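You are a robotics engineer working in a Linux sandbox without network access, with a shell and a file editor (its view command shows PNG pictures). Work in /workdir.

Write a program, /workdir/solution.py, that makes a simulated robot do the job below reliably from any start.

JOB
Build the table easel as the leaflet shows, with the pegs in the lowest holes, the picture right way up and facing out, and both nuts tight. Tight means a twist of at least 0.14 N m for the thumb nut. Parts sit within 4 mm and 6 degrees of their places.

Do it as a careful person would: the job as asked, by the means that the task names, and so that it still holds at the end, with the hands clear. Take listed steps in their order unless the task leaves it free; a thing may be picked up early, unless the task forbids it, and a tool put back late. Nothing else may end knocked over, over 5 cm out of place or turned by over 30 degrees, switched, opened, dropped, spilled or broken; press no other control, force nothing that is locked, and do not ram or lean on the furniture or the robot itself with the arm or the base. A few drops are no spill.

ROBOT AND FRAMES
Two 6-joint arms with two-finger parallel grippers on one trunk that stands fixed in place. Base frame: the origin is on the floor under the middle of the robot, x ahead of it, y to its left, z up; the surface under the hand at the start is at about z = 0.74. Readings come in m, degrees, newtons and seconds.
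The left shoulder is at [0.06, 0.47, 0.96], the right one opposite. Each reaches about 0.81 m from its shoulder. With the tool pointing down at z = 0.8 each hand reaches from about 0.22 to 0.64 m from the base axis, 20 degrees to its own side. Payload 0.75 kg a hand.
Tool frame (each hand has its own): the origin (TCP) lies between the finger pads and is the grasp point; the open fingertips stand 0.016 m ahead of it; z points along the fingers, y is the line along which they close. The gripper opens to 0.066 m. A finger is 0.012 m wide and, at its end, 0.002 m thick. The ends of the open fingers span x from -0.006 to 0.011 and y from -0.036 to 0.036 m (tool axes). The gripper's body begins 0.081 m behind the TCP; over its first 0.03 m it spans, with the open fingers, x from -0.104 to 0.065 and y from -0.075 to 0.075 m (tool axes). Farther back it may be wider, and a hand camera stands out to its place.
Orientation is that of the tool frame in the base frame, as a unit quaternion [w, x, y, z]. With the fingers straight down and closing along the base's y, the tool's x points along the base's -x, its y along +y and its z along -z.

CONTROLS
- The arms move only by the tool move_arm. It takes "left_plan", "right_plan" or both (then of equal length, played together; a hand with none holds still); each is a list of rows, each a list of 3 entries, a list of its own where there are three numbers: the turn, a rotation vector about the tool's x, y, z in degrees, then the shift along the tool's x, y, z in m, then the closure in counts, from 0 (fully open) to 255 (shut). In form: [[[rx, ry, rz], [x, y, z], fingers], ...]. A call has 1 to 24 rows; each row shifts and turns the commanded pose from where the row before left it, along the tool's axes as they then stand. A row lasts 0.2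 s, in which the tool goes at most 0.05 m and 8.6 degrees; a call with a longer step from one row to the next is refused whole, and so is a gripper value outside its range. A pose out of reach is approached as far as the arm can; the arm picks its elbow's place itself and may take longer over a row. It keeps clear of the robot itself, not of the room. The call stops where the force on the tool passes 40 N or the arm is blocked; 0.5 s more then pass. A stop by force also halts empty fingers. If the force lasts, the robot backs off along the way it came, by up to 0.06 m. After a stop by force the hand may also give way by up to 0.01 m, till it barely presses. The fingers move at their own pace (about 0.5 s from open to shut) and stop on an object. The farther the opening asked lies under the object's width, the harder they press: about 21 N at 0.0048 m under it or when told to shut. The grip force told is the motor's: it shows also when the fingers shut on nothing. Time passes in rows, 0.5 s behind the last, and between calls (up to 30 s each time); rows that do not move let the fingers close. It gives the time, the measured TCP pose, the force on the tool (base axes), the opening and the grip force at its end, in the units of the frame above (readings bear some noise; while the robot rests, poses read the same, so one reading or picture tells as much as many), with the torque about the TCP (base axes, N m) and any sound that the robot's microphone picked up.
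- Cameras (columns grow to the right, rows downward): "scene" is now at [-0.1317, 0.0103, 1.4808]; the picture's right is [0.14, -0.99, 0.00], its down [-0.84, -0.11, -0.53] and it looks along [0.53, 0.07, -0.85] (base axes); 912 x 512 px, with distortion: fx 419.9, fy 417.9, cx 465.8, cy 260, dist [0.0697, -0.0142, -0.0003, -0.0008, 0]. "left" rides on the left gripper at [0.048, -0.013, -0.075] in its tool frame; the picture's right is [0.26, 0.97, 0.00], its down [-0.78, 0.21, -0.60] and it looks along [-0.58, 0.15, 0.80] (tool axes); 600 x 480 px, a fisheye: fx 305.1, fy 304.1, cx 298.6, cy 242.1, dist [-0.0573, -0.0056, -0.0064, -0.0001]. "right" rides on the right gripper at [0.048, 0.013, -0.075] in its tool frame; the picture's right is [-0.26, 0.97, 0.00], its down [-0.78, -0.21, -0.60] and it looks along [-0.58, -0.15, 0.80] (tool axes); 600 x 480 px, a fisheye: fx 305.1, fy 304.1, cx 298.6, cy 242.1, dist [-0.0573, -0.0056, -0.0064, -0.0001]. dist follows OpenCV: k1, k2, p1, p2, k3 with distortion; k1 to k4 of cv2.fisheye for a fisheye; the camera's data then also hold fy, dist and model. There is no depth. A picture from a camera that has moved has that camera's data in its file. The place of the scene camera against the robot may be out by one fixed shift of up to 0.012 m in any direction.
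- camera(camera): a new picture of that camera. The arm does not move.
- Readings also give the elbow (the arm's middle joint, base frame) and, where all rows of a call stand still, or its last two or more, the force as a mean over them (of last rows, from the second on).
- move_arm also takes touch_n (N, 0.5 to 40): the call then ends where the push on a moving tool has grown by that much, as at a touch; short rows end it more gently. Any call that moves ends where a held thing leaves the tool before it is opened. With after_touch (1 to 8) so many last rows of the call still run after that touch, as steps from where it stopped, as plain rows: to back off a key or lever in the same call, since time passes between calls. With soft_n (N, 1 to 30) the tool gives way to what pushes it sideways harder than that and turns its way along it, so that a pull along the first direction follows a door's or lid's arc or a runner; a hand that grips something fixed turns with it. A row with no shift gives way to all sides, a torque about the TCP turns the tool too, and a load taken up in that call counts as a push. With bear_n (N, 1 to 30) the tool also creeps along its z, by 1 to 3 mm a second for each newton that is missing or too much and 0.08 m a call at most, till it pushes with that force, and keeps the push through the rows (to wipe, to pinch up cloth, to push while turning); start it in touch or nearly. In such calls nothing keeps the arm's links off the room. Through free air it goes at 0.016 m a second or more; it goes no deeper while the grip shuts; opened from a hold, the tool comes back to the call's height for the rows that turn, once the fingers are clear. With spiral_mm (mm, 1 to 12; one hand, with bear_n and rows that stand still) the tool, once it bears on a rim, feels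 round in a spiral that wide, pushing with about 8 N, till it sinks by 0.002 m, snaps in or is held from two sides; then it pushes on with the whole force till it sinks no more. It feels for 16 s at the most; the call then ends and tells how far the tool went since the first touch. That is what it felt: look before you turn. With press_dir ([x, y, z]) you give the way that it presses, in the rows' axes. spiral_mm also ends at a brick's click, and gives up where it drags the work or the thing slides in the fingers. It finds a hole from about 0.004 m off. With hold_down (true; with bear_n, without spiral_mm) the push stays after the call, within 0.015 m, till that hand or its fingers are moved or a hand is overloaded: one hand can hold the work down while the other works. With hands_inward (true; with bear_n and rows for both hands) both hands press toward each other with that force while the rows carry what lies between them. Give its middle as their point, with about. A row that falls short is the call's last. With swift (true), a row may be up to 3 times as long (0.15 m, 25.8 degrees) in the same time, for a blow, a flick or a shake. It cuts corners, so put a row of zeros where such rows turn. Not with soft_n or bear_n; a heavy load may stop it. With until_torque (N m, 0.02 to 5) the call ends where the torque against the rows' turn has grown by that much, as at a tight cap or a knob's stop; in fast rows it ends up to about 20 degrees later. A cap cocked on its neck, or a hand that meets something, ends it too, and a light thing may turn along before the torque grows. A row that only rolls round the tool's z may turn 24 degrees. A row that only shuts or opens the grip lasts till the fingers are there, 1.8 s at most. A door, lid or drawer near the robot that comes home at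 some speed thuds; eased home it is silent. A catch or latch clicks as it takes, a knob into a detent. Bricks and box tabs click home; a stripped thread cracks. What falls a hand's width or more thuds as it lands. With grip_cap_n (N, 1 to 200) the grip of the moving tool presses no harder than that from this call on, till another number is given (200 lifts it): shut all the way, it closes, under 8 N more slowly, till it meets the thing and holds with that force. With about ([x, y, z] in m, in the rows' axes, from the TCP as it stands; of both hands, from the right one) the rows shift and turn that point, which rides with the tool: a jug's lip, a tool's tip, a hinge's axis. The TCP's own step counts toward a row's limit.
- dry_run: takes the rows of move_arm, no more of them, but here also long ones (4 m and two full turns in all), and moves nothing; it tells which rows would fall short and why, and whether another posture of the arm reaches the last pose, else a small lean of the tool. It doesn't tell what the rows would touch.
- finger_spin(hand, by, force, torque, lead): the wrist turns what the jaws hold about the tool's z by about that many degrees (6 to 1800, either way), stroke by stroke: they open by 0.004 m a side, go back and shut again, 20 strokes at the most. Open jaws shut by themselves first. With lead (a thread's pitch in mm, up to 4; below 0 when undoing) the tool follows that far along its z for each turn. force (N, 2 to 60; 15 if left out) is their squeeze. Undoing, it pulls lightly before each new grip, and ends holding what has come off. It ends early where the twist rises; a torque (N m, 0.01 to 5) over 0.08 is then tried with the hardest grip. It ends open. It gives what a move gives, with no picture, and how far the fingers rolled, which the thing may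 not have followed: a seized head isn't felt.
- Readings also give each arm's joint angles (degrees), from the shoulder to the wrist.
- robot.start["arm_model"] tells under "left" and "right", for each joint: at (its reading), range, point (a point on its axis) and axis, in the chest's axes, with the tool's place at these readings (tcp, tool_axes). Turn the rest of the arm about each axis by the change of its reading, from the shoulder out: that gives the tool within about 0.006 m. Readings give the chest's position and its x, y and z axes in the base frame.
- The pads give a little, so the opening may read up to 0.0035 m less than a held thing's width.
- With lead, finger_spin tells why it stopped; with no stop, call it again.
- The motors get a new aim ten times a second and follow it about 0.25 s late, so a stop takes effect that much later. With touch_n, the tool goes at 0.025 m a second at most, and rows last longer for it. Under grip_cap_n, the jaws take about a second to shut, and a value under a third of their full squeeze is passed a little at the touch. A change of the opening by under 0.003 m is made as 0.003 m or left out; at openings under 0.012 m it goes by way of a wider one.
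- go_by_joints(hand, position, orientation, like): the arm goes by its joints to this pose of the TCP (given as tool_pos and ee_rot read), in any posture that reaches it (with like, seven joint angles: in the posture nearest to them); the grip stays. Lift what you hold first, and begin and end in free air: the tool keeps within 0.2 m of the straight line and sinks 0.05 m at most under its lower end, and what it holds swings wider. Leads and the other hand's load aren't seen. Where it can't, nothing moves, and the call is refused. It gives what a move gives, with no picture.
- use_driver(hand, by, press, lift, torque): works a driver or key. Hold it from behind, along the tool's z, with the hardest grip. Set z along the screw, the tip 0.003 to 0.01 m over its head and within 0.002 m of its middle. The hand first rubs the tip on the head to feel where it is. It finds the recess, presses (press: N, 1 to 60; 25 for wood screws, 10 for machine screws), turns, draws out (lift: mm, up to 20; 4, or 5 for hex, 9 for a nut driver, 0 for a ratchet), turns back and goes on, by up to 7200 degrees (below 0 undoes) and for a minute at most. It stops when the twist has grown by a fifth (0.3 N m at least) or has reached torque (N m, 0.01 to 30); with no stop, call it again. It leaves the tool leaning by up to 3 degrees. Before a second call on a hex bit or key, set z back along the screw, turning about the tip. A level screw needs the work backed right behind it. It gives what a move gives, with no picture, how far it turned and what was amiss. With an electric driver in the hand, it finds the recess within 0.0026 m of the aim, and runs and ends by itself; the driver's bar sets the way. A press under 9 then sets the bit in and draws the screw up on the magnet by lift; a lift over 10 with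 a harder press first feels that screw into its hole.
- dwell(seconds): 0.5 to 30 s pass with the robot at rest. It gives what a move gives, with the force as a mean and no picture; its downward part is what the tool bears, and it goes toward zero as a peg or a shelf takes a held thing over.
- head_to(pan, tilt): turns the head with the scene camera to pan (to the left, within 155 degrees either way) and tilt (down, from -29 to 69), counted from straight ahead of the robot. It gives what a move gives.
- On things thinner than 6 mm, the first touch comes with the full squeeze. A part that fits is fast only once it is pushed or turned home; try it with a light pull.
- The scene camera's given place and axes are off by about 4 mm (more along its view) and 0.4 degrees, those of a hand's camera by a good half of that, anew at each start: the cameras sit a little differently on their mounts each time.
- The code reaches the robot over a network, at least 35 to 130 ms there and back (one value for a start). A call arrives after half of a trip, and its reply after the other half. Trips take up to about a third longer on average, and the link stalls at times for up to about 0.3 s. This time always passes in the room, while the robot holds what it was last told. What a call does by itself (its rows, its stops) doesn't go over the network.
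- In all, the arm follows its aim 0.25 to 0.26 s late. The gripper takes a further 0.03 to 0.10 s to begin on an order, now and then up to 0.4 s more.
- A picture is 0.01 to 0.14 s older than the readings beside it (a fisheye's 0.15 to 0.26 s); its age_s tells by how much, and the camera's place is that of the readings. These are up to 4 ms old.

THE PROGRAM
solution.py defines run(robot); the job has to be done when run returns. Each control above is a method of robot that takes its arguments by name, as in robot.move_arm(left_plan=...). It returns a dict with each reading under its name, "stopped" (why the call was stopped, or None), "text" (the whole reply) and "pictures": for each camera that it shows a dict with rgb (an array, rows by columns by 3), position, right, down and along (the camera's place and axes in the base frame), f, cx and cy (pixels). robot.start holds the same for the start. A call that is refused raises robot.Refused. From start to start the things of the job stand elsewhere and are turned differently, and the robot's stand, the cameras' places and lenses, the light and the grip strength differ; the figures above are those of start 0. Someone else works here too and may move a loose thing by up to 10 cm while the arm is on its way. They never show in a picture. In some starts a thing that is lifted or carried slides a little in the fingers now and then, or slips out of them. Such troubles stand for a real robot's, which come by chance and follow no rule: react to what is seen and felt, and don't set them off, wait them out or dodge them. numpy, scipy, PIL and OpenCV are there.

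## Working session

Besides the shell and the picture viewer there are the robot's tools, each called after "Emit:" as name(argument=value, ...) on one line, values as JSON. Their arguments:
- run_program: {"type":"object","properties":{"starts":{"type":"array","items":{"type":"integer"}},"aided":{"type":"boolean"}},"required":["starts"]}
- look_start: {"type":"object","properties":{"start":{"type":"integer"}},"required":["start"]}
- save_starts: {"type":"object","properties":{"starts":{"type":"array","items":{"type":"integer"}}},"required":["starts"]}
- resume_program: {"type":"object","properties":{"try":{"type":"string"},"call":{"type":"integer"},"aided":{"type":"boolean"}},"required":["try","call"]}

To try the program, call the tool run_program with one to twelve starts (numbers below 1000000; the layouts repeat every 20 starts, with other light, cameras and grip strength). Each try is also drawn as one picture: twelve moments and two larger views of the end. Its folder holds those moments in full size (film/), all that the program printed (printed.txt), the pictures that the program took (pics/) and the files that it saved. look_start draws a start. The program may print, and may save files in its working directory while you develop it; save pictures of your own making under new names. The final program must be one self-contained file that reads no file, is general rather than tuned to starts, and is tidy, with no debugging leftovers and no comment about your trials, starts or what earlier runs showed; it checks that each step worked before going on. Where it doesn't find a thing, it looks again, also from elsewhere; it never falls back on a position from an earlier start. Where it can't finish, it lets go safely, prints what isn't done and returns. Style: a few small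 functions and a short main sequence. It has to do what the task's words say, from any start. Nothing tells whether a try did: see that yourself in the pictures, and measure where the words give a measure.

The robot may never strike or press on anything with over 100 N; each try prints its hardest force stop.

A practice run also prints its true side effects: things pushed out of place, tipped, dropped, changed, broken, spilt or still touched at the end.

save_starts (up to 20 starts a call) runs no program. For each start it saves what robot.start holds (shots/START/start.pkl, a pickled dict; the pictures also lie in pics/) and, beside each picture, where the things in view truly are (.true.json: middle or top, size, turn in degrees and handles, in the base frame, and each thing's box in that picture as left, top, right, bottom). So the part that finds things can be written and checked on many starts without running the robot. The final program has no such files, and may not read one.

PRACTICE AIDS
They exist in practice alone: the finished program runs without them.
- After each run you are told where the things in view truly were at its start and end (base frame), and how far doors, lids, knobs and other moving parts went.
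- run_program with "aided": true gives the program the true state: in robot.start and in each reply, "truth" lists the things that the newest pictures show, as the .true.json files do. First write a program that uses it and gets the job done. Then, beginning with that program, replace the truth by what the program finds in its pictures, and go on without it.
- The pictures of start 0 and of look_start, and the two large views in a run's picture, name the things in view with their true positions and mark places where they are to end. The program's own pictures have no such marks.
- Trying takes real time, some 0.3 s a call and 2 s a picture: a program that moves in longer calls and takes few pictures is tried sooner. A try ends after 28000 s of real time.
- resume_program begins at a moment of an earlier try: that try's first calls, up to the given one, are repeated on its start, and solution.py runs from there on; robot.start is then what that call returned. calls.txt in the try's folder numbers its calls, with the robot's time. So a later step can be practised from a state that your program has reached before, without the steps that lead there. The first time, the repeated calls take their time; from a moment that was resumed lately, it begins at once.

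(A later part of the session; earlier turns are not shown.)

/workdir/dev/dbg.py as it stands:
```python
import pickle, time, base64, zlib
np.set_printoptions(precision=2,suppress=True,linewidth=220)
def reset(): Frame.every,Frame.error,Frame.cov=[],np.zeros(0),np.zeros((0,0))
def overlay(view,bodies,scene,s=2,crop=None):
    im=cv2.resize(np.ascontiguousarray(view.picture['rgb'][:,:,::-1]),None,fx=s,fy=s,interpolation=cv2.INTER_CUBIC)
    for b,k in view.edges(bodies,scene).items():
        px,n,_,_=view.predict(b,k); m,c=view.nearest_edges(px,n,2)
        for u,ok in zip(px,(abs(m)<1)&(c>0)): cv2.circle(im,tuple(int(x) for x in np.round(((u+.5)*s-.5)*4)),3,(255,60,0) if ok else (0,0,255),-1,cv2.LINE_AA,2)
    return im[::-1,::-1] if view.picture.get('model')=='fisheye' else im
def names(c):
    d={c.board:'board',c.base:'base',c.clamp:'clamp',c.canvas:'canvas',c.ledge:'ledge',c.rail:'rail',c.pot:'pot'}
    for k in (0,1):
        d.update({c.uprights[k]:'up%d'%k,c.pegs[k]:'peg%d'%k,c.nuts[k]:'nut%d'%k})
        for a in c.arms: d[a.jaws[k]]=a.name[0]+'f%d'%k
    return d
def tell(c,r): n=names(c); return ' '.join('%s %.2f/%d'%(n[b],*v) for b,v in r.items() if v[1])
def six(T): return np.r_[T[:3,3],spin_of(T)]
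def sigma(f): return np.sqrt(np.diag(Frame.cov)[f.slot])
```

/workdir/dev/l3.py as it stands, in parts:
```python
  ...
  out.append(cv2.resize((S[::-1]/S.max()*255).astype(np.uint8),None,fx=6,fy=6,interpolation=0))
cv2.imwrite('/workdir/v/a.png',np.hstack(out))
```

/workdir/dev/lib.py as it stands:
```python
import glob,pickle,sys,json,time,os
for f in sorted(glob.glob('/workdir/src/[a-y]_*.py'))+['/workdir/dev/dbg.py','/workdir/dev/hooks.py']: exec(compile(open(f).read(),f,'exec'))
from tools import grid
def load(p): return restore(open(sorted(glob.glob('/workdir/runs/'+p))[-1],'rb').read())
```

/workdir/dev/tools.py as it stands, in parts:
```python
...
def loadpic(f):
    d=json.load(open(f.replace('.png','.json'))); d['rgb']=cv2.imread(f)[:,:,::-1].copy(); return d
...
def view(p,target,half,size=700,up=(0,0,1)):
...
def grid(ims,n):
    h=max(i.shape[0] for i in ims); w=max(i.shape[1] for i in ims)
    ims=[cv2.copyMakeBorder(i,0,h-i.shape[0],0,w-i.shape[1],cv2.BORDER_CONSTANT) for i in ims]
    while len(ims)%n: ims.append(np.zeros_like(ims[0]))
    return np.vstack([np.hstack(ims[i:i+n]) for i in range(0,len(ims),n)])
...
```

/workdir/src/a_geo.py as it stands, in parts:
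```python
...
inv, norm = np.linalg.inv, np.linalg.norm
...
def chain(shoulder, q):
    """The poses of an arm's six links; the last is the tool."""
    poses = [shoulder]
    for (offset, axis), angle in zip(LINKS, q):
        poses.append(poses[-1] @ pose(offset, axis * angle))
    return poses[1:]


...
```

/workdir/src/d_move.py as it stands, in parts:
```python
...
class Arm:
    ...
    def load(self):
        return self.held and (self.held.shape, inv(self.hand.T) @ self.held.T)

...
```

View /workdir/runs/024_start0/film.png

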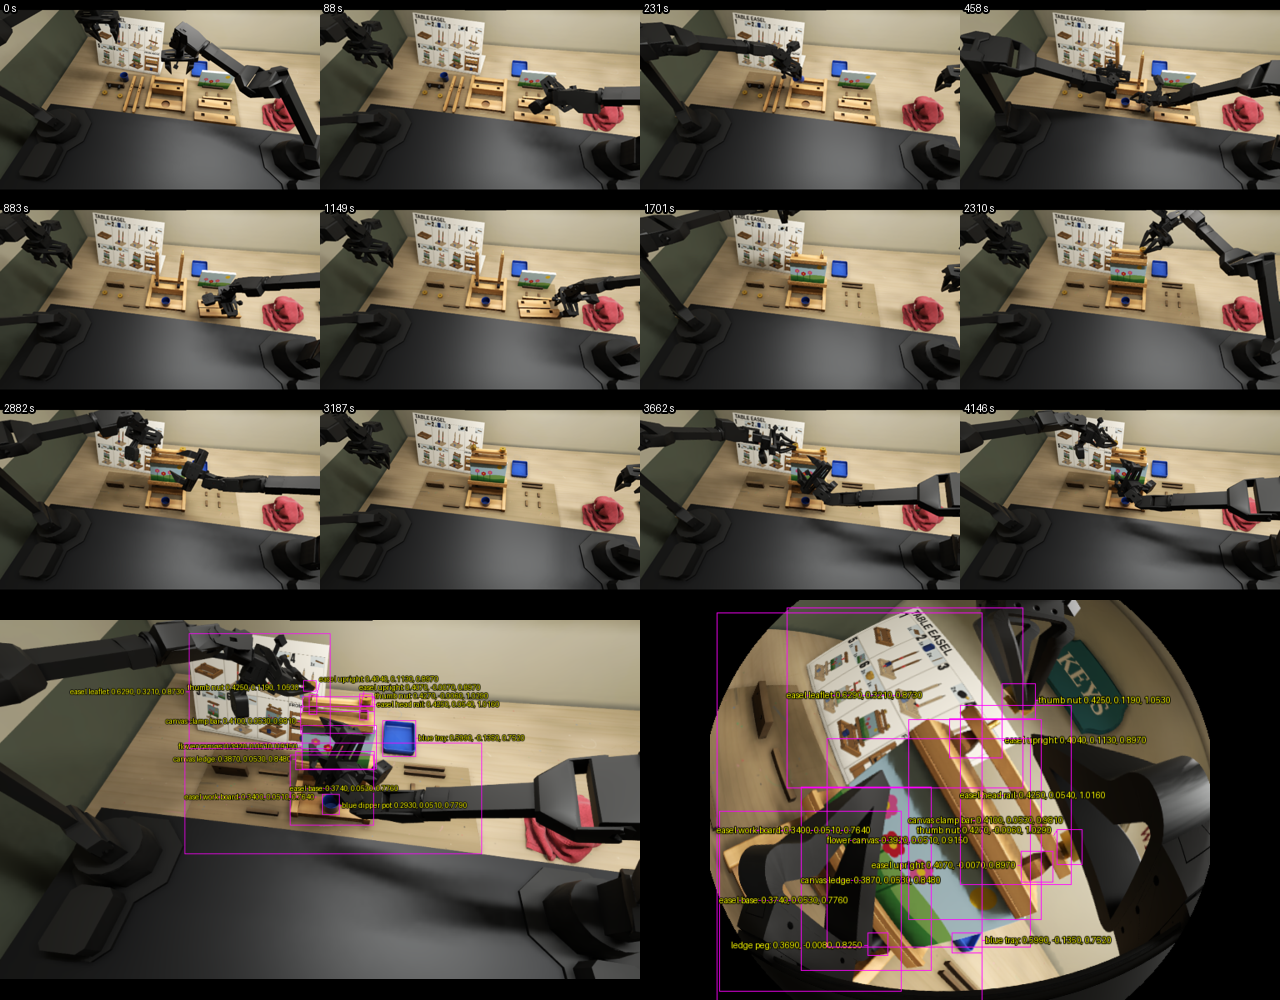

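```bash
cd /workdir; cat dev/tools.py | head -40; ls runs/024_start0/pics | wc -l; ls runs/024_start0/pics | head -5;  ls runs/024_start0/ | grep -v look_; ls runs/024_start0/ | grep look_ | tr '\n' ' ' | sed 's/look_//g; s/.jpg//g'; head -5 runs/024_start0/calls.txt; du -sh runs; df -h . | tail -1
```

```text
import numpy as np, cv2, json, glob, pickle, sys
sys.path.insert(0,'/workdir/dev')
def loadpic(f):
    d=json.load(open(f.replace('.png','.json'))); d['rgb']=cv2.imread(f)[:,:,::-1].copy(); return d
def proj(p,X):
    X=np.asarray(X,float); d=np.array(p['dist'])
    if p['model']=='fisheye':
        r=np.hypot(X[...,0],X[...,1])+1e-12; t=np.arctan2(r,X[...,2])
        s=t*(1+d[0]*t**2+d[1]*t**4+d[2]*t**6+d[3]*t**8)/r
        u,v=X[...,0]*s,X[...,1]*s
    else:
        x,y=X[...,0]/X[...,2],X[...,1]/X[...,2]; r2=x*x+y*y; k=1+d[0]*r2+d[1]*r2**2+d[4]*r2**3
        u=x*k+2*d[2]*x*y+d[3]*(r2+2*x*x); v=y*k+d[2]*(r2+2*y*y)+2*d[3]*x*y
    return np.stack([p['f']*u+p['cx'],p['fy']*v+p['cy']],-1)
def view(p,target,half,size=700,up=(0,0,1)):
    "pinhole view toward a world point"
    C=np.array([p['right'],p['down'],p['along']]).T
    z=np.array(target)-p['position']; D=np.linalg.norm(z); z/=D
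    x=np.cross(z,up); x/=np.linalg.norm(x); y=np.cross(z,x)
    a=np.linspace(-half/D,half/D,size); U,V=np.meshgrid(a,a)
    W=U[...,None]*x+V[...,None]*y+z
    m=proj(p,W@C).astype(np.float32)
    return cv2.remap(p['rgb'][:,:,::-1],m[...,0],m[...,1],cv2.INTER_CUBIC)
def grid(ims,n):
    h=max(i.shape[0] for i in ims); w=max(i.shape[1] for i in ims)
    ims=[cv2.copyMakeBorder(i,0,h-i.shape[0],0,w-i.shape[1],cv2.BORDER_CONSTANT) for i in ims]
    while len(ims)%n: ims.append(np.zeros_like(ims[0]))
    return np.vstack([np.hstack(ims[i:i+n]) for i in range(0,len(ims),n)])
def ortho(p,z,x0,x1,y0,y1,s=3,C=None,org=(0,0)):
    "top view, x up, y left; mm"
    if C is None:
        C=np.eye(4); C[:3,:3]=np.array([p['right'],p['down'],p['along']]).T; C[:3,3]=np.array(p['position'])*1000
    xs=np.arange(x1,x0,-1/s); ys=np.arange(y1,y0,-1/s); Yy,Xx=np.meshgrid(ys,xs)
    W=np.stack([Xx+org[0],Yy+org[1],np.full_like(Xx,z)],-1)
    m=proj(p,(W-C[:3,3])@C[:3,:3]).astype(np.float32)
    im=cv2.remap(np.ascontiguousarray(p['rgb'][:,:,::-1]),m[...,0],m[...,1],cv2.INTER_CUBIC)
    for x in range(int(np.ceil(x0/20))*20,x1,20):
        v=int((x1-x)*s); cv2.line(im,(0,v),(8,v),(255,0,0),1); cv2.putText(im,str(x),(10,v+4),0,0.4,(255,0,0),1)
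        for y in range(int(np.ceil(y0/20))*20,y1,20): cv2.circle(im,(int((y1-y)*s),v),1,(255,0,0),-1)
    for y in range(int(np.ceil(y0/20))*20,y1,20):
1346
000_left.json
000_left.png
000_right.json
000_right.png
000_scene.json
calls.txt
film
film.png
moves.pkl
pics
printed.txt
snap_102_held.pkl
snap_1030_in.pkl
snap_1037_rail.pkl
snap_1049_trouble.pkl
snap_1108_held.pkl
snap_1137_in.pkl
snap_1144_nut0.pkl
snap_137_in.pkl
snap_1433_seated.pkl
snap_144_pot.pkl
snap_1468_held.pkl
snap_166_held.pkl
snap_1704_trouble.pkl
snap_1749_held.pkl
snap_1828_in.pkl
snap_1835_trouble.pkl
snap_1879_held.pkl
snap_1901_in.pkl
snap_1908_trouble.pkl
snap_1950_held.pkl
snap_1987_in.pkl
snap_1994_trouble.pkl
snap_2032_held.pkl
snap_226_in.pkl
snap_2270_trouble.pkl
snap_2316_held.pkl
snap_233_up0.pkl
snap_2569_trouble.pkl
snap_258_held.pkl
snap_2613_held.pkl
snap_2874_end.pkl
snap_2874_trouble.pkl
snap_301_in.pkl
snap_308_up1.pkl
snap_331_held.pkl
snap_377_in.pkl
snap_384_peg0.pkl
snap_406_held.pkl
snap_451_in.pkl
snap_458_peg1.pkl
snap_495_trouble.pkl
snap_541_trouble.pkl
snap_584_trouble.pkl
snap_629_trouble.pkl
snap_706_held.pkl
snap_759_in.pkl
snap_766_ledge.pkl
snap_788_held.pkl
snap_819_in.pkl
snap_81_survey.pkl
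snap_826_canvas.pkl
snap_845_trouble.pkl
snap_893_held.pkl
snap_934_in.pkl
snap_941_clamp.pkl
snap_996_held.pkl
solution.py
0012 0017 0023 0027 0031 0036 0043 0047 0051 0056 0061 0066 0074 0081 0086 0091 0102 0114 0121 0132 0137 0144 0153 0157 0166 0177 0184 0195 0207 0216 0221 0226 0233 0242 0248 0258 0269 0275 0286 0291 0296 0301 0308 0316 0320 0331 0342 0348 0357 0362 0367 0372 0377 0384 0394 0398 0406 0417 0425 0436 0441 0446 0451 0458 0466 0470 0478 0488 0495 0511 0518 0533 0538 0559 0568 0571 0578 0594 0604 0616 0619 0626 0640 0646 0657 0660 0669 0684 0690 0702 0718 0723 0729 0734 0739 0744 0749 0754 0759 0766 0775 0779 0788 0799 0805 0814 0819 0826 0834 0837 0863 0872 0877 0882 0886 0893 0904 0914 0919 0924 0929 0934 0941 0949 0954 0965 0976 0984 0993 1007 1014 1020 1025 1030 1037 1046 1049 1068 1078 1082 1087 1094 1100 1108 1118 1126 1137 1144 1153 1162 1173 1186 1201 1217 1233 1245 1257 1272 1284 1296 1311 1327 1338 1354 1366 1378 1389 1405 1421 1436 1456 1460 1468 1480 1486 1497 1505 1510 1522 1527 1532 1537 1545 1554 1563 1570 1575 1580 1585 1594 1599 1604 1609 1615 1620 1625 1630 1639 1644 1649 1654 1665 1670 1675 1680 1687 1692 1697 1702 1718 1726 1738 1742 1749 1761 1768 1773 1778 1783 1788 1795 1800 1805 1813 1818 1823 1828 1835 1857 1866 1870 1879 1889 1895 1901 1908 1928 1937 1941 1950 1964 1970 1977 1982 1987 1994 2013 2022 2025 2032 2043 2048 2059 2064 2069 2074 2080 2085 2090 2095 2103 2110 2115 2120 2125 2134 2139 2144 2149 2159 2164 2169 2174 2182 2189 2194 2199 2204 2212 2220 2226 2231 2236 2241 2253 2258 2263 2268 2284 2292 2304 2308 2316 2327 2333 2342 2347 2352 2357 2364 2369 2374 2379 2385 2390 2395 2400 2406 2412 2417 2422 2427 2435 2440 2445 2450 2456 2461 2466 2471 2479 2484 2489 2497 2502 2507 2512 2519 2524 2530 2535 2540 2545 2552 2557 2562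 2567 2583 2590 2601 2605 2613 2625 2630 2635 2640 2645 2650 2659 2664 2669 2674 2683 2688 2693 2698 2705 2710 2715 2720 2728 2733 2738 2743 2750 2755 2760 2765 2771 2778 2783 2788 2793 2801 2806 2811 2816 2823 2832 2837 2842 2847 2857 2862 2867 2872 1 0.1 s camera
2 1.9 s go_by_joints
3 6.0 s move_arm
4 6.9 s move_arm
5 7.7 s go_by_joints
935M	runs
/dev/vda        252G  2.5G   79G   3% /
```

```bash
cd /workdir/dev; cat > y1.py <<'E'
# rectified crops toward a world point from all hand pictures that see it from the front
from tools import *
run,pt,half=sys.argv[1],np.array(eval(sys.argv[2]))/1000,float(sys.argv[3])/1000
cams=[int(l.split()[0]) for l in open('/workdir/runs/%s/calls.txt'%run) if 'camera' in l]
fs=sorted(glob.glob('/workdir/runs/%s/pics/*.json'%run),key=lambda f:int(f.split('/')[-1].split('_')[0]))
out=[]
lo,hi=int(sys.argv[4]),int(sys.argv[5])
for f in fs:
    n=int(f.split('/')[-1].split('_')[0])
    if n<lo or n>hi or 'scene' in f: continue
    p=json.load(open(f)); d=pt-p['position']; D=np.linalg.norm(d); d/=D
    if d@p['along']>0.72 and d[0]>float(sys.argv[6]) and d[2]>float(sys.argv[7]): out.append((n,f,D,d))
print(len(out),[o[0] for o in out])
ims=[]
for k in np.unique(np.linspace(0,len(out)-1,24).astype(int)):
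    n,f,D,d=out[k]; im=view(loadpic(f.replace('.json','.png')),pt,half,260); cv2.putText(im,f.split('/')[-1][:-5],(4,16),0,0.55,(0,255,0),2); ims.append(im)
cv2.imwrite('/workdir/v/a.png',grid(ims,6))
E
ls ../runs/024_start0/pics | sort -n | tail -3; python y1.py 024_start0 "(385,50,830)" 110 0 9999 0.15 -0.8
```

```text
2939_left.png
2940_right.json
2940_right.png
98 [21, 29, 34, 39, 45, 54, 59, 64, 76, 138, 145, 157, 162, 170, 206, 213, 225, 237, 247, 252, 257, 265, 304, 310, 321, 326, 331, 337, 344, 380, 386, 395, 401, 406, 411, 416, 423, 457, 458, 466, 467, 477, 478, 482, 483, 487, 488, 492, 493, 499, 500, 554, 578, 641, 688, 850, 856, 865, 870, 877, 887, 930, 1542, 1548, 1559, 1567, 1572, 1584, 1589, 1595, 1600, 1608, 1617, 1626, 1633, 1638, 1643, 1648, 1657, 1662, 1667, 1672, 1678, 1683, 1688, 1693, 1702, 1707, 1712, 1717, 1728, 1733, 1738, 1743, 1751, 1756, 1761, 1766]
```

View /workdir/v/a.png

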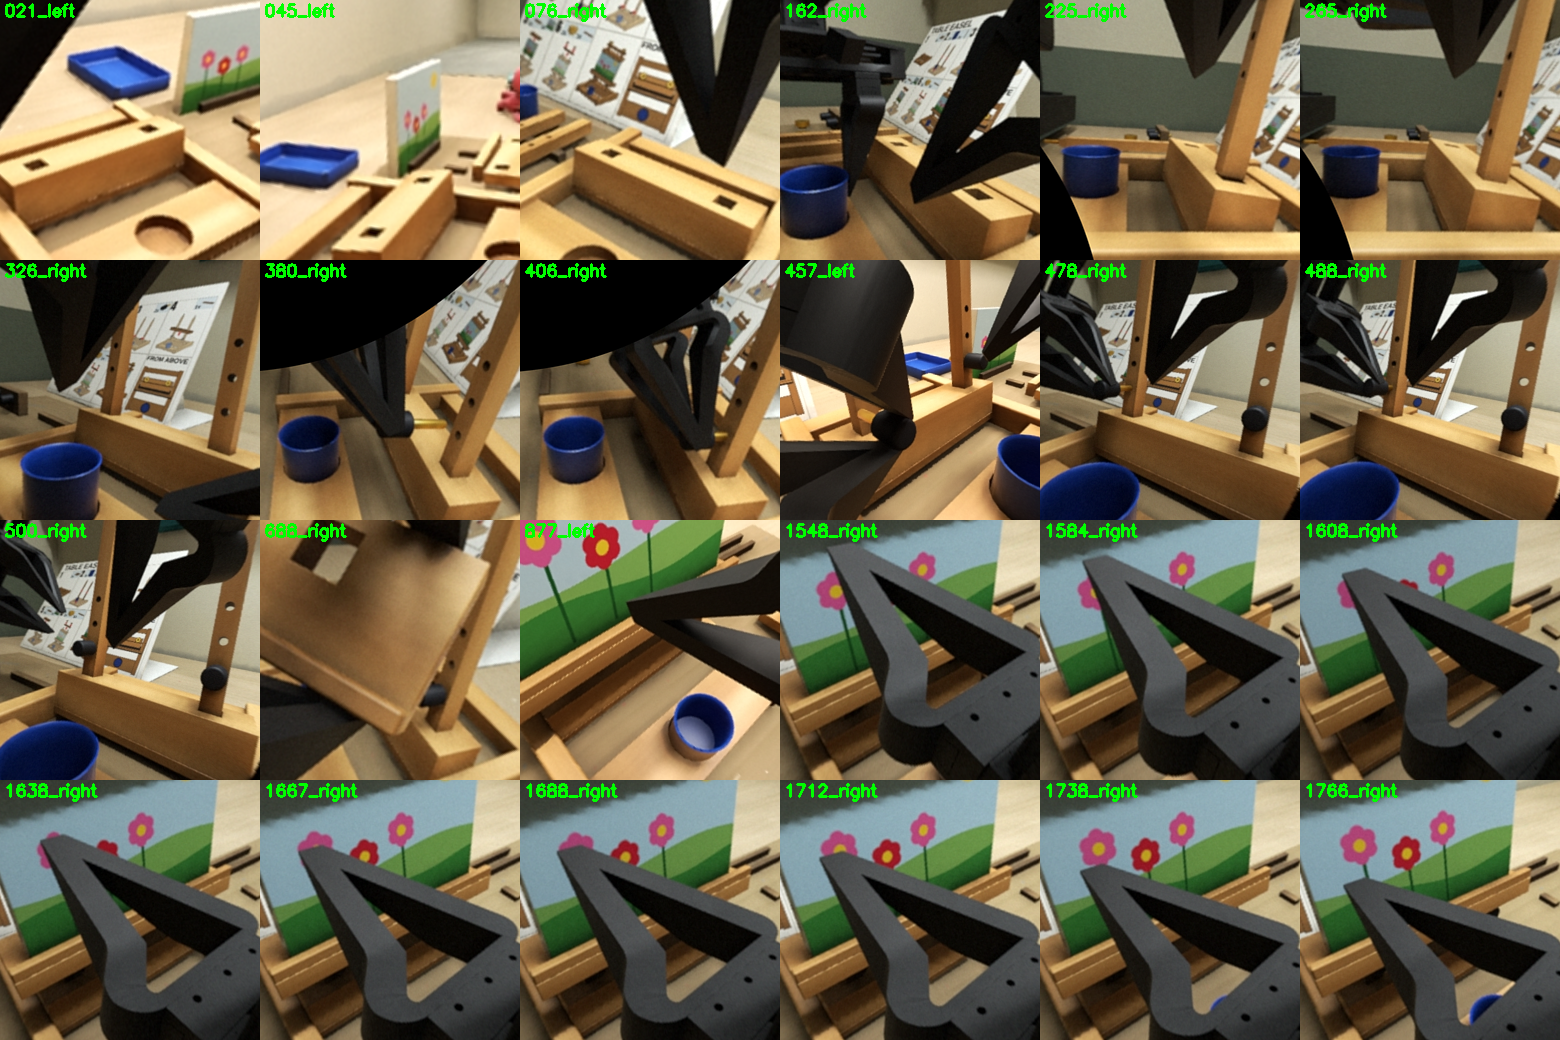

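```bash
cd /workdir/dev; sed -i "s/d@p\['along'\]>0.72/d@p['along']>0.6/" y1.py; python y1.py 024_start0 "(380,-8,828)" 45 800 9999 -0.3 -0.8
```

```text
83 [804, 809, 816, 826, 831, 840, 850, 856, 865, 870, 877, 887, 890, 925, 930, 935, 940, 947, 1004, 1031, 1039, 1085, 1092, 1542, 1548, 1559, 1567, 1572, 1584, 1589, 1595, 1600, 1608, 1617, 1626, 1633, 1638, 1643, 1648, 1657, 1662, 1667, 1672, 1678, 1683, 1688, 1693, 1702, 1707, 1712, 1717, 1728, 1733, 1738, 1743, 1751, 1756, 1761, 1766, 1992, 2028, 2029, 2034, 2035, 2041, 2042, 2046, 2047, 2051, 2052, 2058, 2059, 2087, 2090, 2097, 2358, 2370, 2374, 2382, 2657, 2668, 2672, 2680]
```

View /workdir/v/a.png

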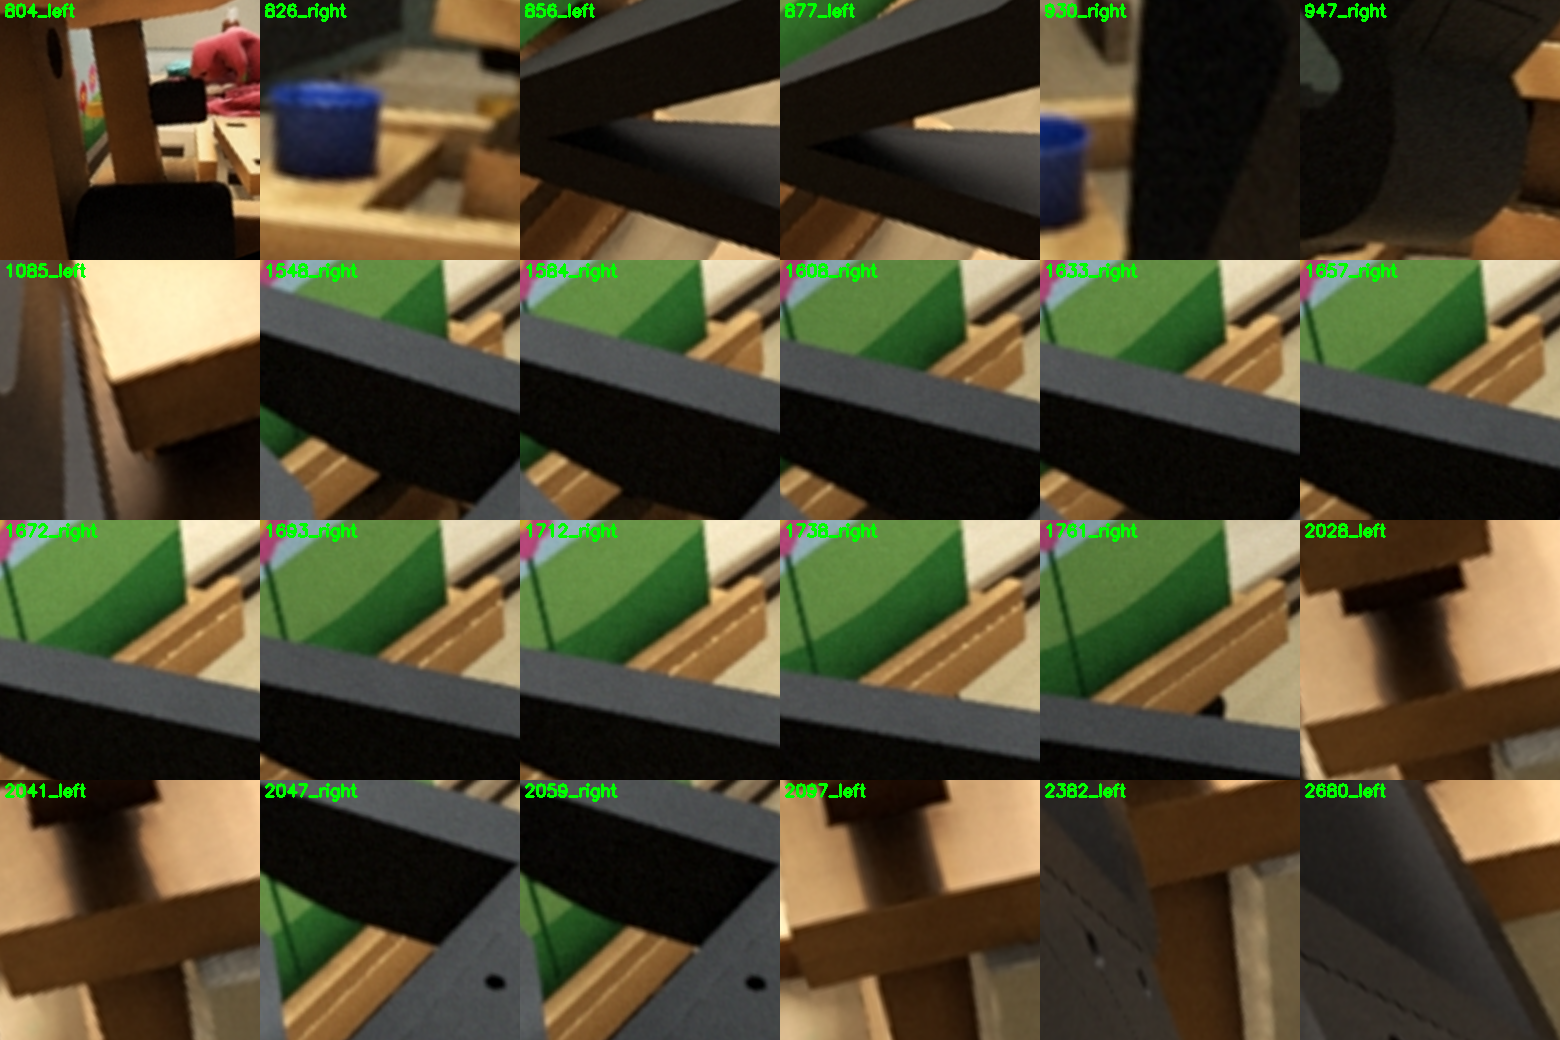

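```bash
cd /workdir; sed -n 1,40p runs/024_start0/printed.txt | cut -c1-330; grep -n -B12 -A8 '1074 1833s' runs/024_start0/printed.txt | grep -v '!! None' | cut -c1-400; cat dev/m1.py; sed -n 70,80p runs/024_start0/calls.txt
```

```text
[12 24s] look ['l'] lf0+lf1 0.75
[17 35s] look ['l'] lf0+lf1 0.79
[23 51s] look ['l'] lf0+lf1 0.75
[27 59s] look ['l'] lf0+lf1 0.69
[31 66s] look ['l'] lf0+lf1 0.79
[36 77s] look ['l'] lf0+lf1 0.73
[43 93s] look ['r'] rf0+rf1 0.79
[47 101s] look ['r'] rf0+rf1 0.70
[51 108s] look ['r'] rf0+rf1 0.76
[56 117s] look ['r'] rf0+rf1 0.73
[61 128s] look ['r'] rf0+rf1 0.75
[66 137s] look ['r'] rf0+rf1 0.75
[69 149s] locate ledge 0.78 [ -84.84 -265.36   -0.28    0.19   -1.14   -0.35]
[69 149s] locate rail 0.86 [  35.15 -285.05   13.57  125.8     2.65 -126.84]
[69 149s] locate pot 0.75 [105.72 281.2   -2.8    0.95  -1.08   0.62]
[69 149s] locate nut0 0.64 [ 54.77 412.26  11.5   67.6   67.69 -70.2 ]
[69 149s] locate nut1 0.58 [-158.77  461.24   -2.6    80.72   -2.63 -150.43]
[74 177s] look ['l'] 
[75 182s] !! None ['the left forearm leant on something, up to 39 N', 'hardest press of base, trunk or arm so far: 39 N']
[76 183s] !! stopped in row 1 (left hand): the arm was blocked; the commanded pose is now the measured one ['the left forearm leant on something, up to 46 N', 'hardest press of base, trunk or arm so far: 39 N', 'stops so far: 1', 'stopped in row 1 (left hand): the arm was blocked; the commanded pose is now the measured one']
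[77 189s] !! None ['hardest press of base, trunk or arm so far: 39 N', 'stops so far: 1']
[78 194s] !! None ['hardest press of base, trunk or arm so far: 39 N', 'stops so far: 1']
[79 195s] !! None ['hardest press of base, trunk or arm so far: 39 N', 'stops so far: 1']
[80 196s] !! None ['hardest press of base, trunk or arm so far: 39 N', 'stops so far: 1']
[81 196s] look ['l'] 
[81 196s] locate nut1 0.82 [-14.31 364.92   0.99   0.09   0.33   0.11]
[81 196s] ===== pot Mon Dec 28 06:43:46 2026
[81 196s] plan pot 8.82866097334905 [('left', array([ 1., -0., 29.]), array([ 0.3, -0. , -1. ]))]
[82 202s] !! None ['hardest press of base, trunk or arm so far: 39 N', 'stops so far: 1']
[83 206s] !! None ['hardest press of base, trunk or arm so far: 39 N', 'stops so far: 1']
[84 207s] !! None ['hardest press of base, trunk or arm so far: 39 N', 'stops so far: 1']
[85 208s] !! None ['hardest press of base, trunk or arm so far: 39 N', 'stops so far: 1']
[86 208s] look ['l'] pot 0.93
[87 210s] !! None ['hardest press of base, trunk or arm so far: 39 N', 'stops so far: 1']
[88 210s] !! None ['hardest press of base, trunk or arm so far: 39 N', 'stops so far: 1']
[89 211s] !! None ['hardest press of base, trunk or arm so far: 39 N', 'stops so far: 1']
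[90 212s] !! None ['hardest press of base, trunk or arm so far: 39 N', 'stops so far: 1']
[91 212s] look ['l'] pot 0.93
[92 214s] !! None ['hardest press of base, trunk or arm so far: 39 N', 'stops so far: 1']
[93 215s] !! None ['hardest press of base, trunk or arm so far: 39 N', 'stops so far: 1']
1075-[1068 1811s] look ['l', 'r'] nut0 0.42
1081:[1074 1833s] !! stopped in row 6 (left hand): the force on the tool passed its limit at 40 N (the readings are from after the stop); the commanded pose is now the measured one ['hardest press of base, trunk or arm so far: 39 N', 'stops so far: 2, the hardest at 40 N', 'stopped in row 6 (left hand): the force on the tool passed its limit at 40 N (the readings are from after the stop); the comm
1085-[1078 1840s] look ['l'] 
1089-[1082 1845s] look ['l'] 
from lib import *
M=pickle.load(open(glob.glob('/workdir/runs/%s/moves.pkl'%sys.argv[1])[0],'rb'))
for n,q0,path,aim,q,learn,held in M[int(sys.argv[2]):int(sys.argv[3])]:
    print(n[0],'q',q[:3].round(1),'want',path[-1]-q0,'miss',path[-1]-q,'lead',(aim-path[-1])[:3],'lag',aim-q,'L' if learn else '')
70 171.1 s move_arm
71 175.3 s move_arm
72 176.1 s move_arm
73 177.0 s move_arm
74 177.1 s camera
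75 182.2 s move_arm
76 183.3 s move_arm
77 188.8 s move_arm
78 194.1 s move_arm
79 194.9 s move_arm
80 195.7 s move_arm
```

```bash
cd /workdir/dev; cat > y2.py <<'E'
from lib import *
M=pickle.load(open('/workdir/runs/024_start0/moves.pkl','rb'))
c=load('024_start0/snap_81_survey.pkl')
for k,(n,q0,path,aim,q,learn,held) in enumerate(M[:50]):
    if k>28:
        a=c.left if n=='left' else c.right
        P=chain(a.links[0].T,q+a.bias)
        print(k,n[0],'q0',q0.round(),'q',q.round(),'elbow',P[2][:3,3].round(),'wrist',P[3][:3,3].round(),'tcp',P[5][:3,3].round(),learn)
print(c.left.bias,c.right.bias)
E
python y2.py; ls ../runs/024_start0/film; ls ../runs/024_start0/pics | sort -n | sed -n 30,44p
```

```text
29 r q0 [  46.  -15.  133.   -9.   31. -159.] q [  46.  -15.  133.  -11.   31. -158.] elbow [  49. -482. 1266.] wrist [ 230. -290. 1125.] tcp [ 319. -233.  955.] True
30 r q0 [  46.  -15.  133.  -11.   31. -158.] q [ -7. -28. 126.   5.  75.  -4.] elbow [ -25. -459. 1254.] wrist [ 270. -491. 1209.] tcp [ 289. -490. 1010.] False
31 r q0 [ -7. -28. 126.   5.  75.  -4.] q [ -6. -28. 127.   4.  75.  -3.] elbow [ -25. -460. 1254.] wrist [ 270. -489. 1208.] tcp [ 289. -489. 1009.] True
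32 l q0 [  4. -26. 125.   2.  79.   5.] q [-19.  19.  98.   3.  97.  19.] elbow [ 200.  424. 1224.] wrist [ 454.  339. 1090.] tcp [362. 372. 916.] False
33 l q0 [-19.  19.  98.   3.  97.  19.] q [-19.  19.  98.   3.  97.  19.] elbow [ 199.  424. 1225.] wrist [ 454.  338. 1093.] tcp [362. 371. 919.] True
34 l q0 [-19.  19.  98.   3.  97.  19.] q [ 32.  42.  93. -19. 110. -28.] elbow [ 261.  604. 1144.] wrist [441. 718. 933.] tcp [339. 569. 847.] False
35 l q0 [ 32.  42.  94. -20. 110. -27.] q [ 23.   0. 125. -18.  80. 157.] elbow [ 111.  497. 1260.] wrist [ 336.  594. 1086.] tcp [301. 506. 910.] False
36 l q0 [ 23.   0. 125. -18.  80. 157.] q [ 23.   1. 125. -18.  80. 158.] elbow [ 112.  498. 1260.] wrist [ 336.  593. 1085.] tcp [302. 504. 910.] True
37 l q0 [ 23.   0. 125. -17.  80. 157.] q [-25.  18. 117.  19.  37. 143.] elbow [ 189.  410. 1227.] wrist [ 384.  319. 1018.] tcp [440. 326. 827.] False
38 l q0 [-25.  18. 117.  19.  37. 143.] q [-25.  17. 117.  18.  36. 143.] elbow [ 187.  411. 1229.] wrist [ 382.  320. 1020.] tcp [439. 325. 828.] True
39 l q0 [-25.  17. 117.  19.  36. 143.] q [-26.  22. 114.  22.  39. 140.] elbow [ 203.  400. 1217.] wrist [ 393.  307. 1004.] tcp [443. 325. 811.] True
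40 l q0 [-26.  22. 114.  22.  39. 140.] q [-26.  22. 115.  21.  38. 141.] elbow [ 204.  400. 1217.] wrist [ 391.  310. 1000.] tcp [440. 325. 807.] True
41 l q0 [-26.  22. 115.  21.  38. 141.] q [-26.  22. 114.  21.  37. 141.] elbow [ 204.  400. 1217.] wrist [ 392.  308. 1002.] tcp [442. 322. 809.] True
42 l q0 [-26.  22. 114.  21.  38. 141.] q [-25.  24. 113.  19.  38. 143.] elbow [ 215.  398. 1209.] wrist [402. 311. 991.] tcp [446. 325. 797.] True
43 l q0 [-25.  24. 113.  19.  38. 143.] q [-25.  24. 113.  19.  37. 143.] elbow [ 215.  398. 1209.] wrist [399. 313. 988.] tcp [444. 325. 794.] True
44 l q0 [-25.  24. 113.  19.  37. 143.] q [-25.  24. 113.  18.  37. 144.] elbow [ 216.  398. 1209.] wrist [402. 311. 990.] tcp [448. 322. 797.] True
45 l q0 [-25.  24. 113.  18.  37. 144.] q [-25.  24. 113.  18.  37. 144.] elbow [ 215.  398. 1209.] wrist [400. 312. 989.] tcp [445. 323. 795.] True
46 l q0 [-25.  24. 113.  18.  37. 144.] q [-25.  24. 113.  19.  37. 143.] elbow [ 215.  398. 1209.] wrist [400. 312. 989.] tcp [445. 324. 795.] True
47 l q0 [-25.  24. 113.  19.  37. 143.] q [-25.  24. 113.  18.  37. 144.] elbow [ 215.  398. 1209.] wrist [400. 312. 989.] tcp [446. 323. 795.] True
48 l q0 [-25.  24. 113.  19.  37. 144.] q [-25.  18. 112.  16.  43. 147.] elbow [ 191.  409. 1226.] wrist [ 399.  313. 1033.] tcp [446. 325. 839.] False
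49 l q0 [-25.  18. 112.  17.  43. 147.] q [ -58.   28.  100.   -5.   43. -141.] elbow [ 156.  308. 1197.] wrist [ 282.  107. 1014.] tcp [293.  58. 821.] False
[ 0.21  0.16 -0.37 -2.75 -3.58 -0.38] [ 0.73  0.03  0.03 -3.62  0.44 -3.14]
00_0s.png
01_88s.png
02_231s.png
03_458s.png
04_883s.png
05_1149s.png
06_1701s.png
07_2310s.png
08_2882s.png
09_3187s.png
10_3662s.png
11_4146s.png
076_right.png
082_right.json
082_right.png
092_left.json
092_left.png
101_left.json
101_left.png
107_left.json
107_left.png
112_left.json
112_left.png
124_left.json
124_left.png
137_left.json
137_left.png
```

```bash
cd /workdir/dev; python - <<'E'
from tools import *
ims=[]
for k in range(20):
    f=glob.glob('/workdir/shots/%d/pics/*scene.png'%k)[0]; im=cv2.imread(f)[:300]; im=cv2.resize(im,None,fx=.55,fy=.55,interpolation=cv2.INTER_AREA); cv2.putText(im,str(k),(4,20),0,.7,(0,255,0),2); ims.append(im)
cv2.imwrite('/workdir/v/a.png',grid(ims,3))
E
```

```text
(no output)
```

View /workdir/v/a.png

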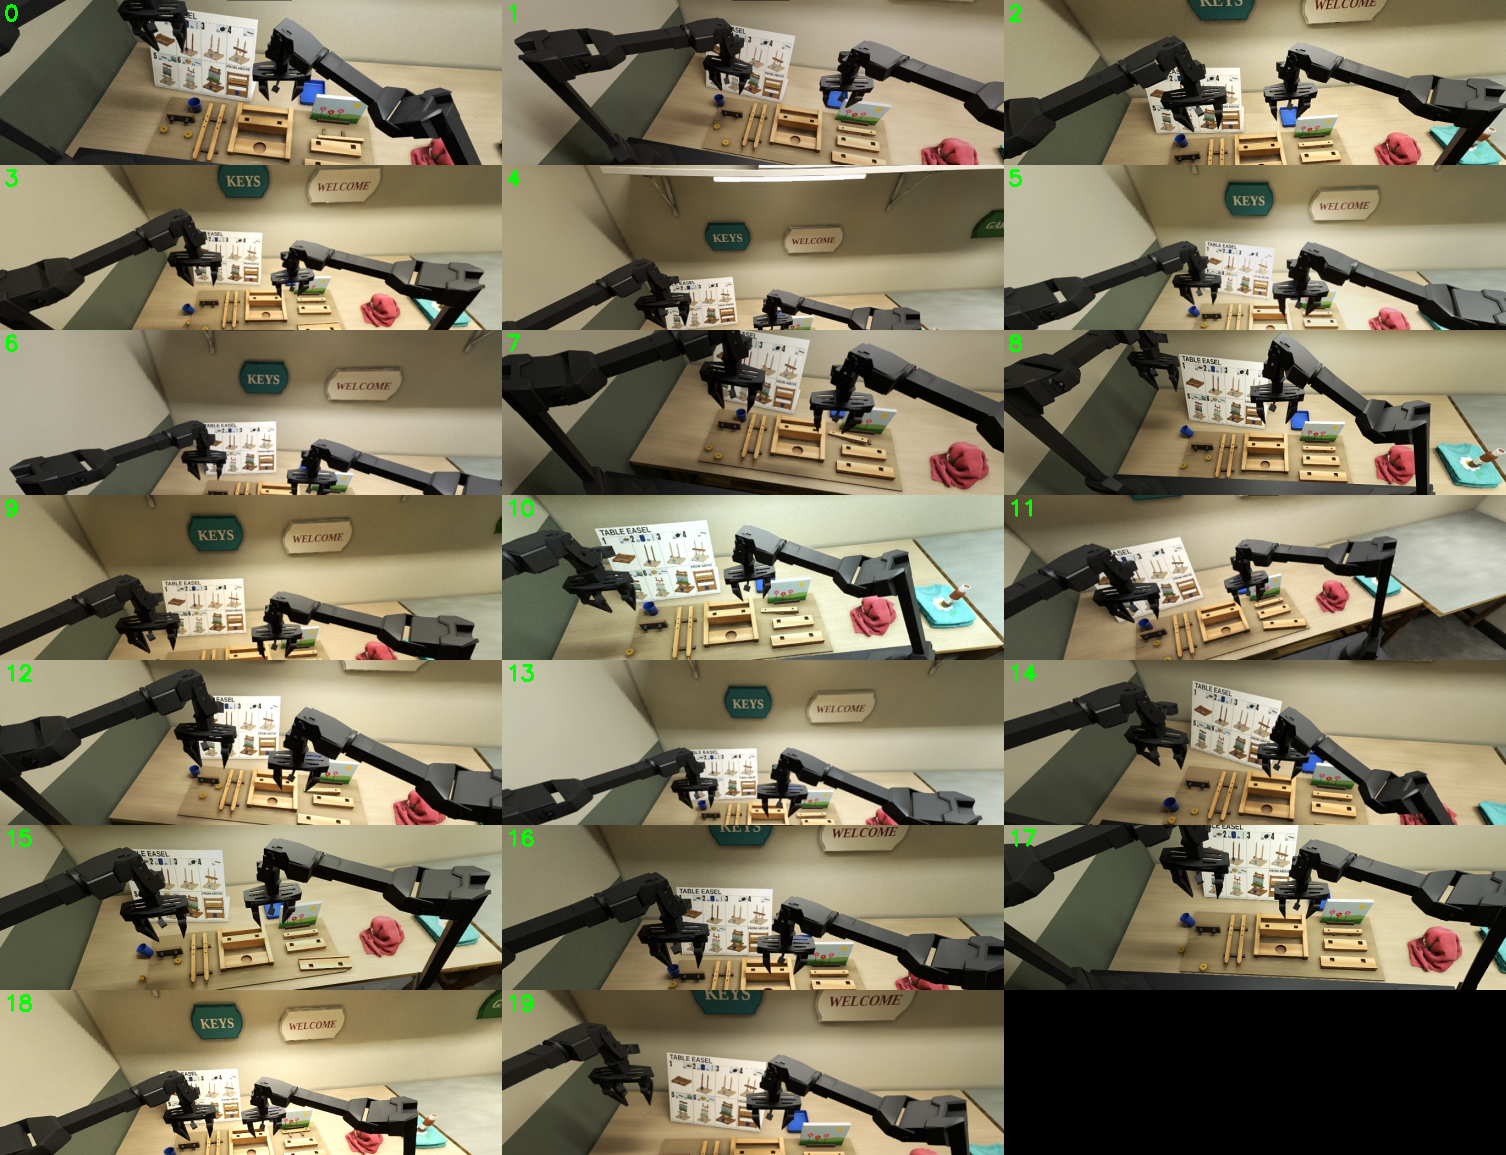

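```bash
cd /workdir/dev; cat > y2.py <<'E'
from lib import *
M=pickle.load(open('/workdir/runs/024_start0/moves.pkl','rb'))
c=load('024_start0/snap_1049_trouble.pkl')
k0=[k for k,m in enumerate(M) if m[0]=='left' and abs(m[4]-c.left.q).max()<.6]
print(k0)
for k,(n,q0,path,aim,q,learn,held) in list(enumerate(M))[k0[0]-4:k0[0]+18]:
        a=c.left if n=='left' else c.right
        P=chain(a.links[0].T,q+a.bias)
        print(k,n[0],'q0',q0.round(),'q',q.round(),'elbow',P[2][:3,3].round(),'wrist',P[3][:3,3].round(),'tcp',P[5][:3,3].round(),learn)
E
python y2.py; sed -n 1049,1079p ../runs/024_start0/calls.txt | tr '\n' ';'; sed -n 1076,1084p ../runs/024_start0/printed.txt | cut -c1-200; python - <<'E'
import cv2,sys
sys.path.insert(0,'/workdir/dev')
from tools import grid
ims=[cv2.imread('/workdir/runs/024_start0/look_%04d.jpg'%k) for k in (1046,1049,1068,1078)]
ims=[cv2.resize(i,None,fx=.6,fy=.6,interpolation=cv2.INTER_AREA) for i in ims]
import numpy as np
cv2.imwrite('/workdir/v/a.png',grid([np.hstack(ims[:2]),ims[2],ims[3]],1))
E
```

```text
[427]
423 r q0 [ 67.  13.  87. -48.  38.  48.] q [ -6. -27. 127.   4.  75.  -3.] elbow [ -24. -460. 1255.] wrist [ 270. -490. 1205.] tcp [ 289. -490. 1007.] False
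424 r q0 [ -6. -27. 127.   4.  75.  -3.] q [ -7. -28. 127.   4.  75.  -3.] elbow [ -25. -459. 1254.] wrist [ 270. -490. 1207.] tcp [ 289. -490. 1008.] True
425 l q0 [-20.  17. 104. -83.  71. -71.] q [-12.  18. 120.  16.  49.  69.] elbow [ 202.  442. 1226.] wrist [ 400.  401. 1004.] tcp [399. 434. 807.] False
426 l q0 [-12.  18. 120.  16.  49.  69.] q [-12.  19. 120.  16.  49.  70.] elbow [ 203.  442. 1226.] wrist [ 400.  402. 1003.] tcp [398. 435. 807.] True
427 l q0 [-12.  19. 119.  16.  49.  70.] q [ -8.  17. 124.   7.  45.  79.] elbow [ 196.  454. 1230.] wrist [386. 429. 999.] tcp [382. 440. 800.] True
428 l q0 [ -8.  17. 124.   7.  45.  79.] q [ -8.  12. 122.   6.  52.  80.] elbow [ 172.  456. 1242.] wrist [ 387.  426. 1035.] tcp [383. 435. 836.] False
429 l q0 [ -8.  12. 122.   6.  52.  80.] q [  4. -26. 126.   2.  79.   5.] elbow [ -24.  466. 1257.] wrist [ 270.  490. 1205.] tcp [ 287.  489. 1006.] False
430 l q0 [  4. -26. 126.   2.  79.   5.] q [  4. -26. 125.   2.  79.   5.] elbow [ -25.  466. 1256.] wrist [ 270.  490. 1209.] tcp [ 290.  489. 1011.] True
431 l q0 [  4. -26. 125.   2.  79.   5.] q [ 32.  31. 118. -57.  68. -20.] elbow [ 227.  581. 1188.] wrist [360. 664. 932.] tcp [414. 514. 811.] False
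432 l q0 [ 32.  31. 118. -57.  68. -20.] q [ 32.  30. 118. -57.  69. -21.] elbow [ 226.  581. 1189.] wrist [359. 663. 932.] tcp [412. 513. 812.] True
433 r q0 [ -7. -28. 126.   5.  75.  -3.] q [ 72.  62.  40. -12.  26.  62.] elbow [ 150. -191. 1051.] wrist [240.  90. 992.] tcp [310. 232. 871.] False
434 r q0 [ 72.  62.  40. -12.  26.  62.] q [ 72.  61.  39. -12.  26.  63.] elbow [ 149. -191. 1052.] wrist [238.  90. 996.] tcp [310. 234. 878.] True
435 r q0 [ 72.  61.  39. -12.  26.  62.] q [ -6. -28. 127.   4.  75.  -2.] elbow [ -27. -460. 1254.] wrist [ 268. -489. 1208.] tcp [ 287. -490. 1009.] False
436 r q0 [ -6. -28. 127.   4.  75.  -2.] q [ -6. -28. 126.   4.  75.  -2.] elbow [ -26. -460. 1254.] wrist [ 270. -489. 1211.] tcp [ 291. -489. 1013.] True
437 l q0 [ 26.  28.  78. -11.  73.  45.] q [ 28.  16.  84. -19.  97. -34.] elbow [ 175.  539. 1233.] wrist [ 434.  682. 1182.] tcp [ 432.  597. 1001.] False
438 l q0 [ 28.  16.  84. -19.  97. -34.] q [ 28.  16.  84. -19.  97. -35.] elbow [ 176.  540. 1233.] wrist [ 436.  681. 1182.] tcp [ 433.  597. 1001.] True
439 l q0 [ 28.  16.  84. -19.  97. -36.] q [ 27.  -4. 120. -22.  75.  28.] elbow [  87.  490. 1264.] wrist [ 327.  615. 1135.] tcp [349. 537. 953.] False
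440 l q0 [ 27.  -4. 120. -22.  75.  28.] q [ 28.  -4. 120. -22.  75.  28.] elbow [  88.  491. 1264.] wrist [ 326.  617. 1134.] tcp [347. 539. 951.] True
441 l q0 [ 28.  -4. 120. -22.  75.  28.] q [-16.   5. 109.  19.  70. 149.] elbow [ 138.  449. 1254.] wrist [ 401.  373. 1132.] tcp [416. 422. 939.] False
442 l q0 [-16.   5. 109.  19.  70. 149.] q [-16.   5. 109.  19.  70. 149.] elbow [ 134.  450. 1255.] wrist [ 399.  376. 1135.] tcp [415. 424. 941.] True
443 l q0 [-16.   5. 109.  19.  71. 148.] q [ -56.   36.  108.   39.   79. -153.] elbow [ 180.  285. 1167.] wrist [279. 138. 925.] tcp [319. 283. 792.] False
444 l q0 [ -56.   36.  108.   39.   79. -153.] q [ -56.   35.  109.   38.   79. -152.] elbow [ 178.  288. 1170.] wrist [277. 141. 928.] tcp [315. 284. 794.] True
1049 1775.1 s camera;1050 1777.0 s move_arm;1051 1778.8 s move_arm;1052 1779.7 s go_by_joints;1053 1783.4 s move_arm;1054 1784.2 s move_arm;1055 1785.1 s go_by_joints;1056 1785.3 s camera;1057 1787.1 s move_arm;1058 1792.0 s move_arm;1059 1792.9 s move_arm;1060 1794.7 s move_arm;1061 1800.6 s move_arm;1062 1806.2 s move_arm;1063 1808.0 s move_arm;1064 1809.2 s move_arm;1065 1810.0 s move_arm;1066 1810.9 s move_arm;1067 1811.0 s camera;1068 1811.2 s camera;1069 1818.6 s move_arm;1070 1824.0 s move_arm;1071 1824.9 s move_arm;1072 1825.7 s move_arm;1073 1831.4 s move_arm;1074 1833.1 s move_arm;1075 1838.0 s move_arm;1076 1838.9 s move_arm;1077 1839.7 s move_arm;1078 1839.9 s camera;1079 1843.4 s move_arm;[1069 1819s] !! None ['hardest press of base, trunk or arm so far: 39 N', 'stops so far: 1']
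[1070 1824s] !! None ['hardest press of base, trunk or arm so far: 39 N', 'stops so far: 1']
[1071 1825s] !! None ['hardest press of base, trunk or arm so far: 39 N', 'stops so far: 1']
[1072 1826s] !! None ['hardest press of base, trunk or arm so far: 39 N', 'stops so far: 1']
[1073 1831s] !! None ['hardest press of base, trunk or arm so far: 39 N', 'stops so far: 1']
[1074 1833s] !! stopped in row 6 (left hand): the force on the tool passed its limit at 40 N (the readings are from after the stop); the commanded pose is now the measured one ['hardest press of base,
[1075 1838s] !! None ['hardest press of base, trunk or arm so far: 39 N', 'stops so far: 2, the hardest at 40 N']
[1076 1839s] !! None ['hardest press of base, trunk or arm so far: 39 N', 'stops so far: 2, the hardest at 40 N']
[1077 1840s] !! None ['hardest press of base, trunk or arm so far: 39 N', 'stops so far: 2, the hardest at 40 N']
```

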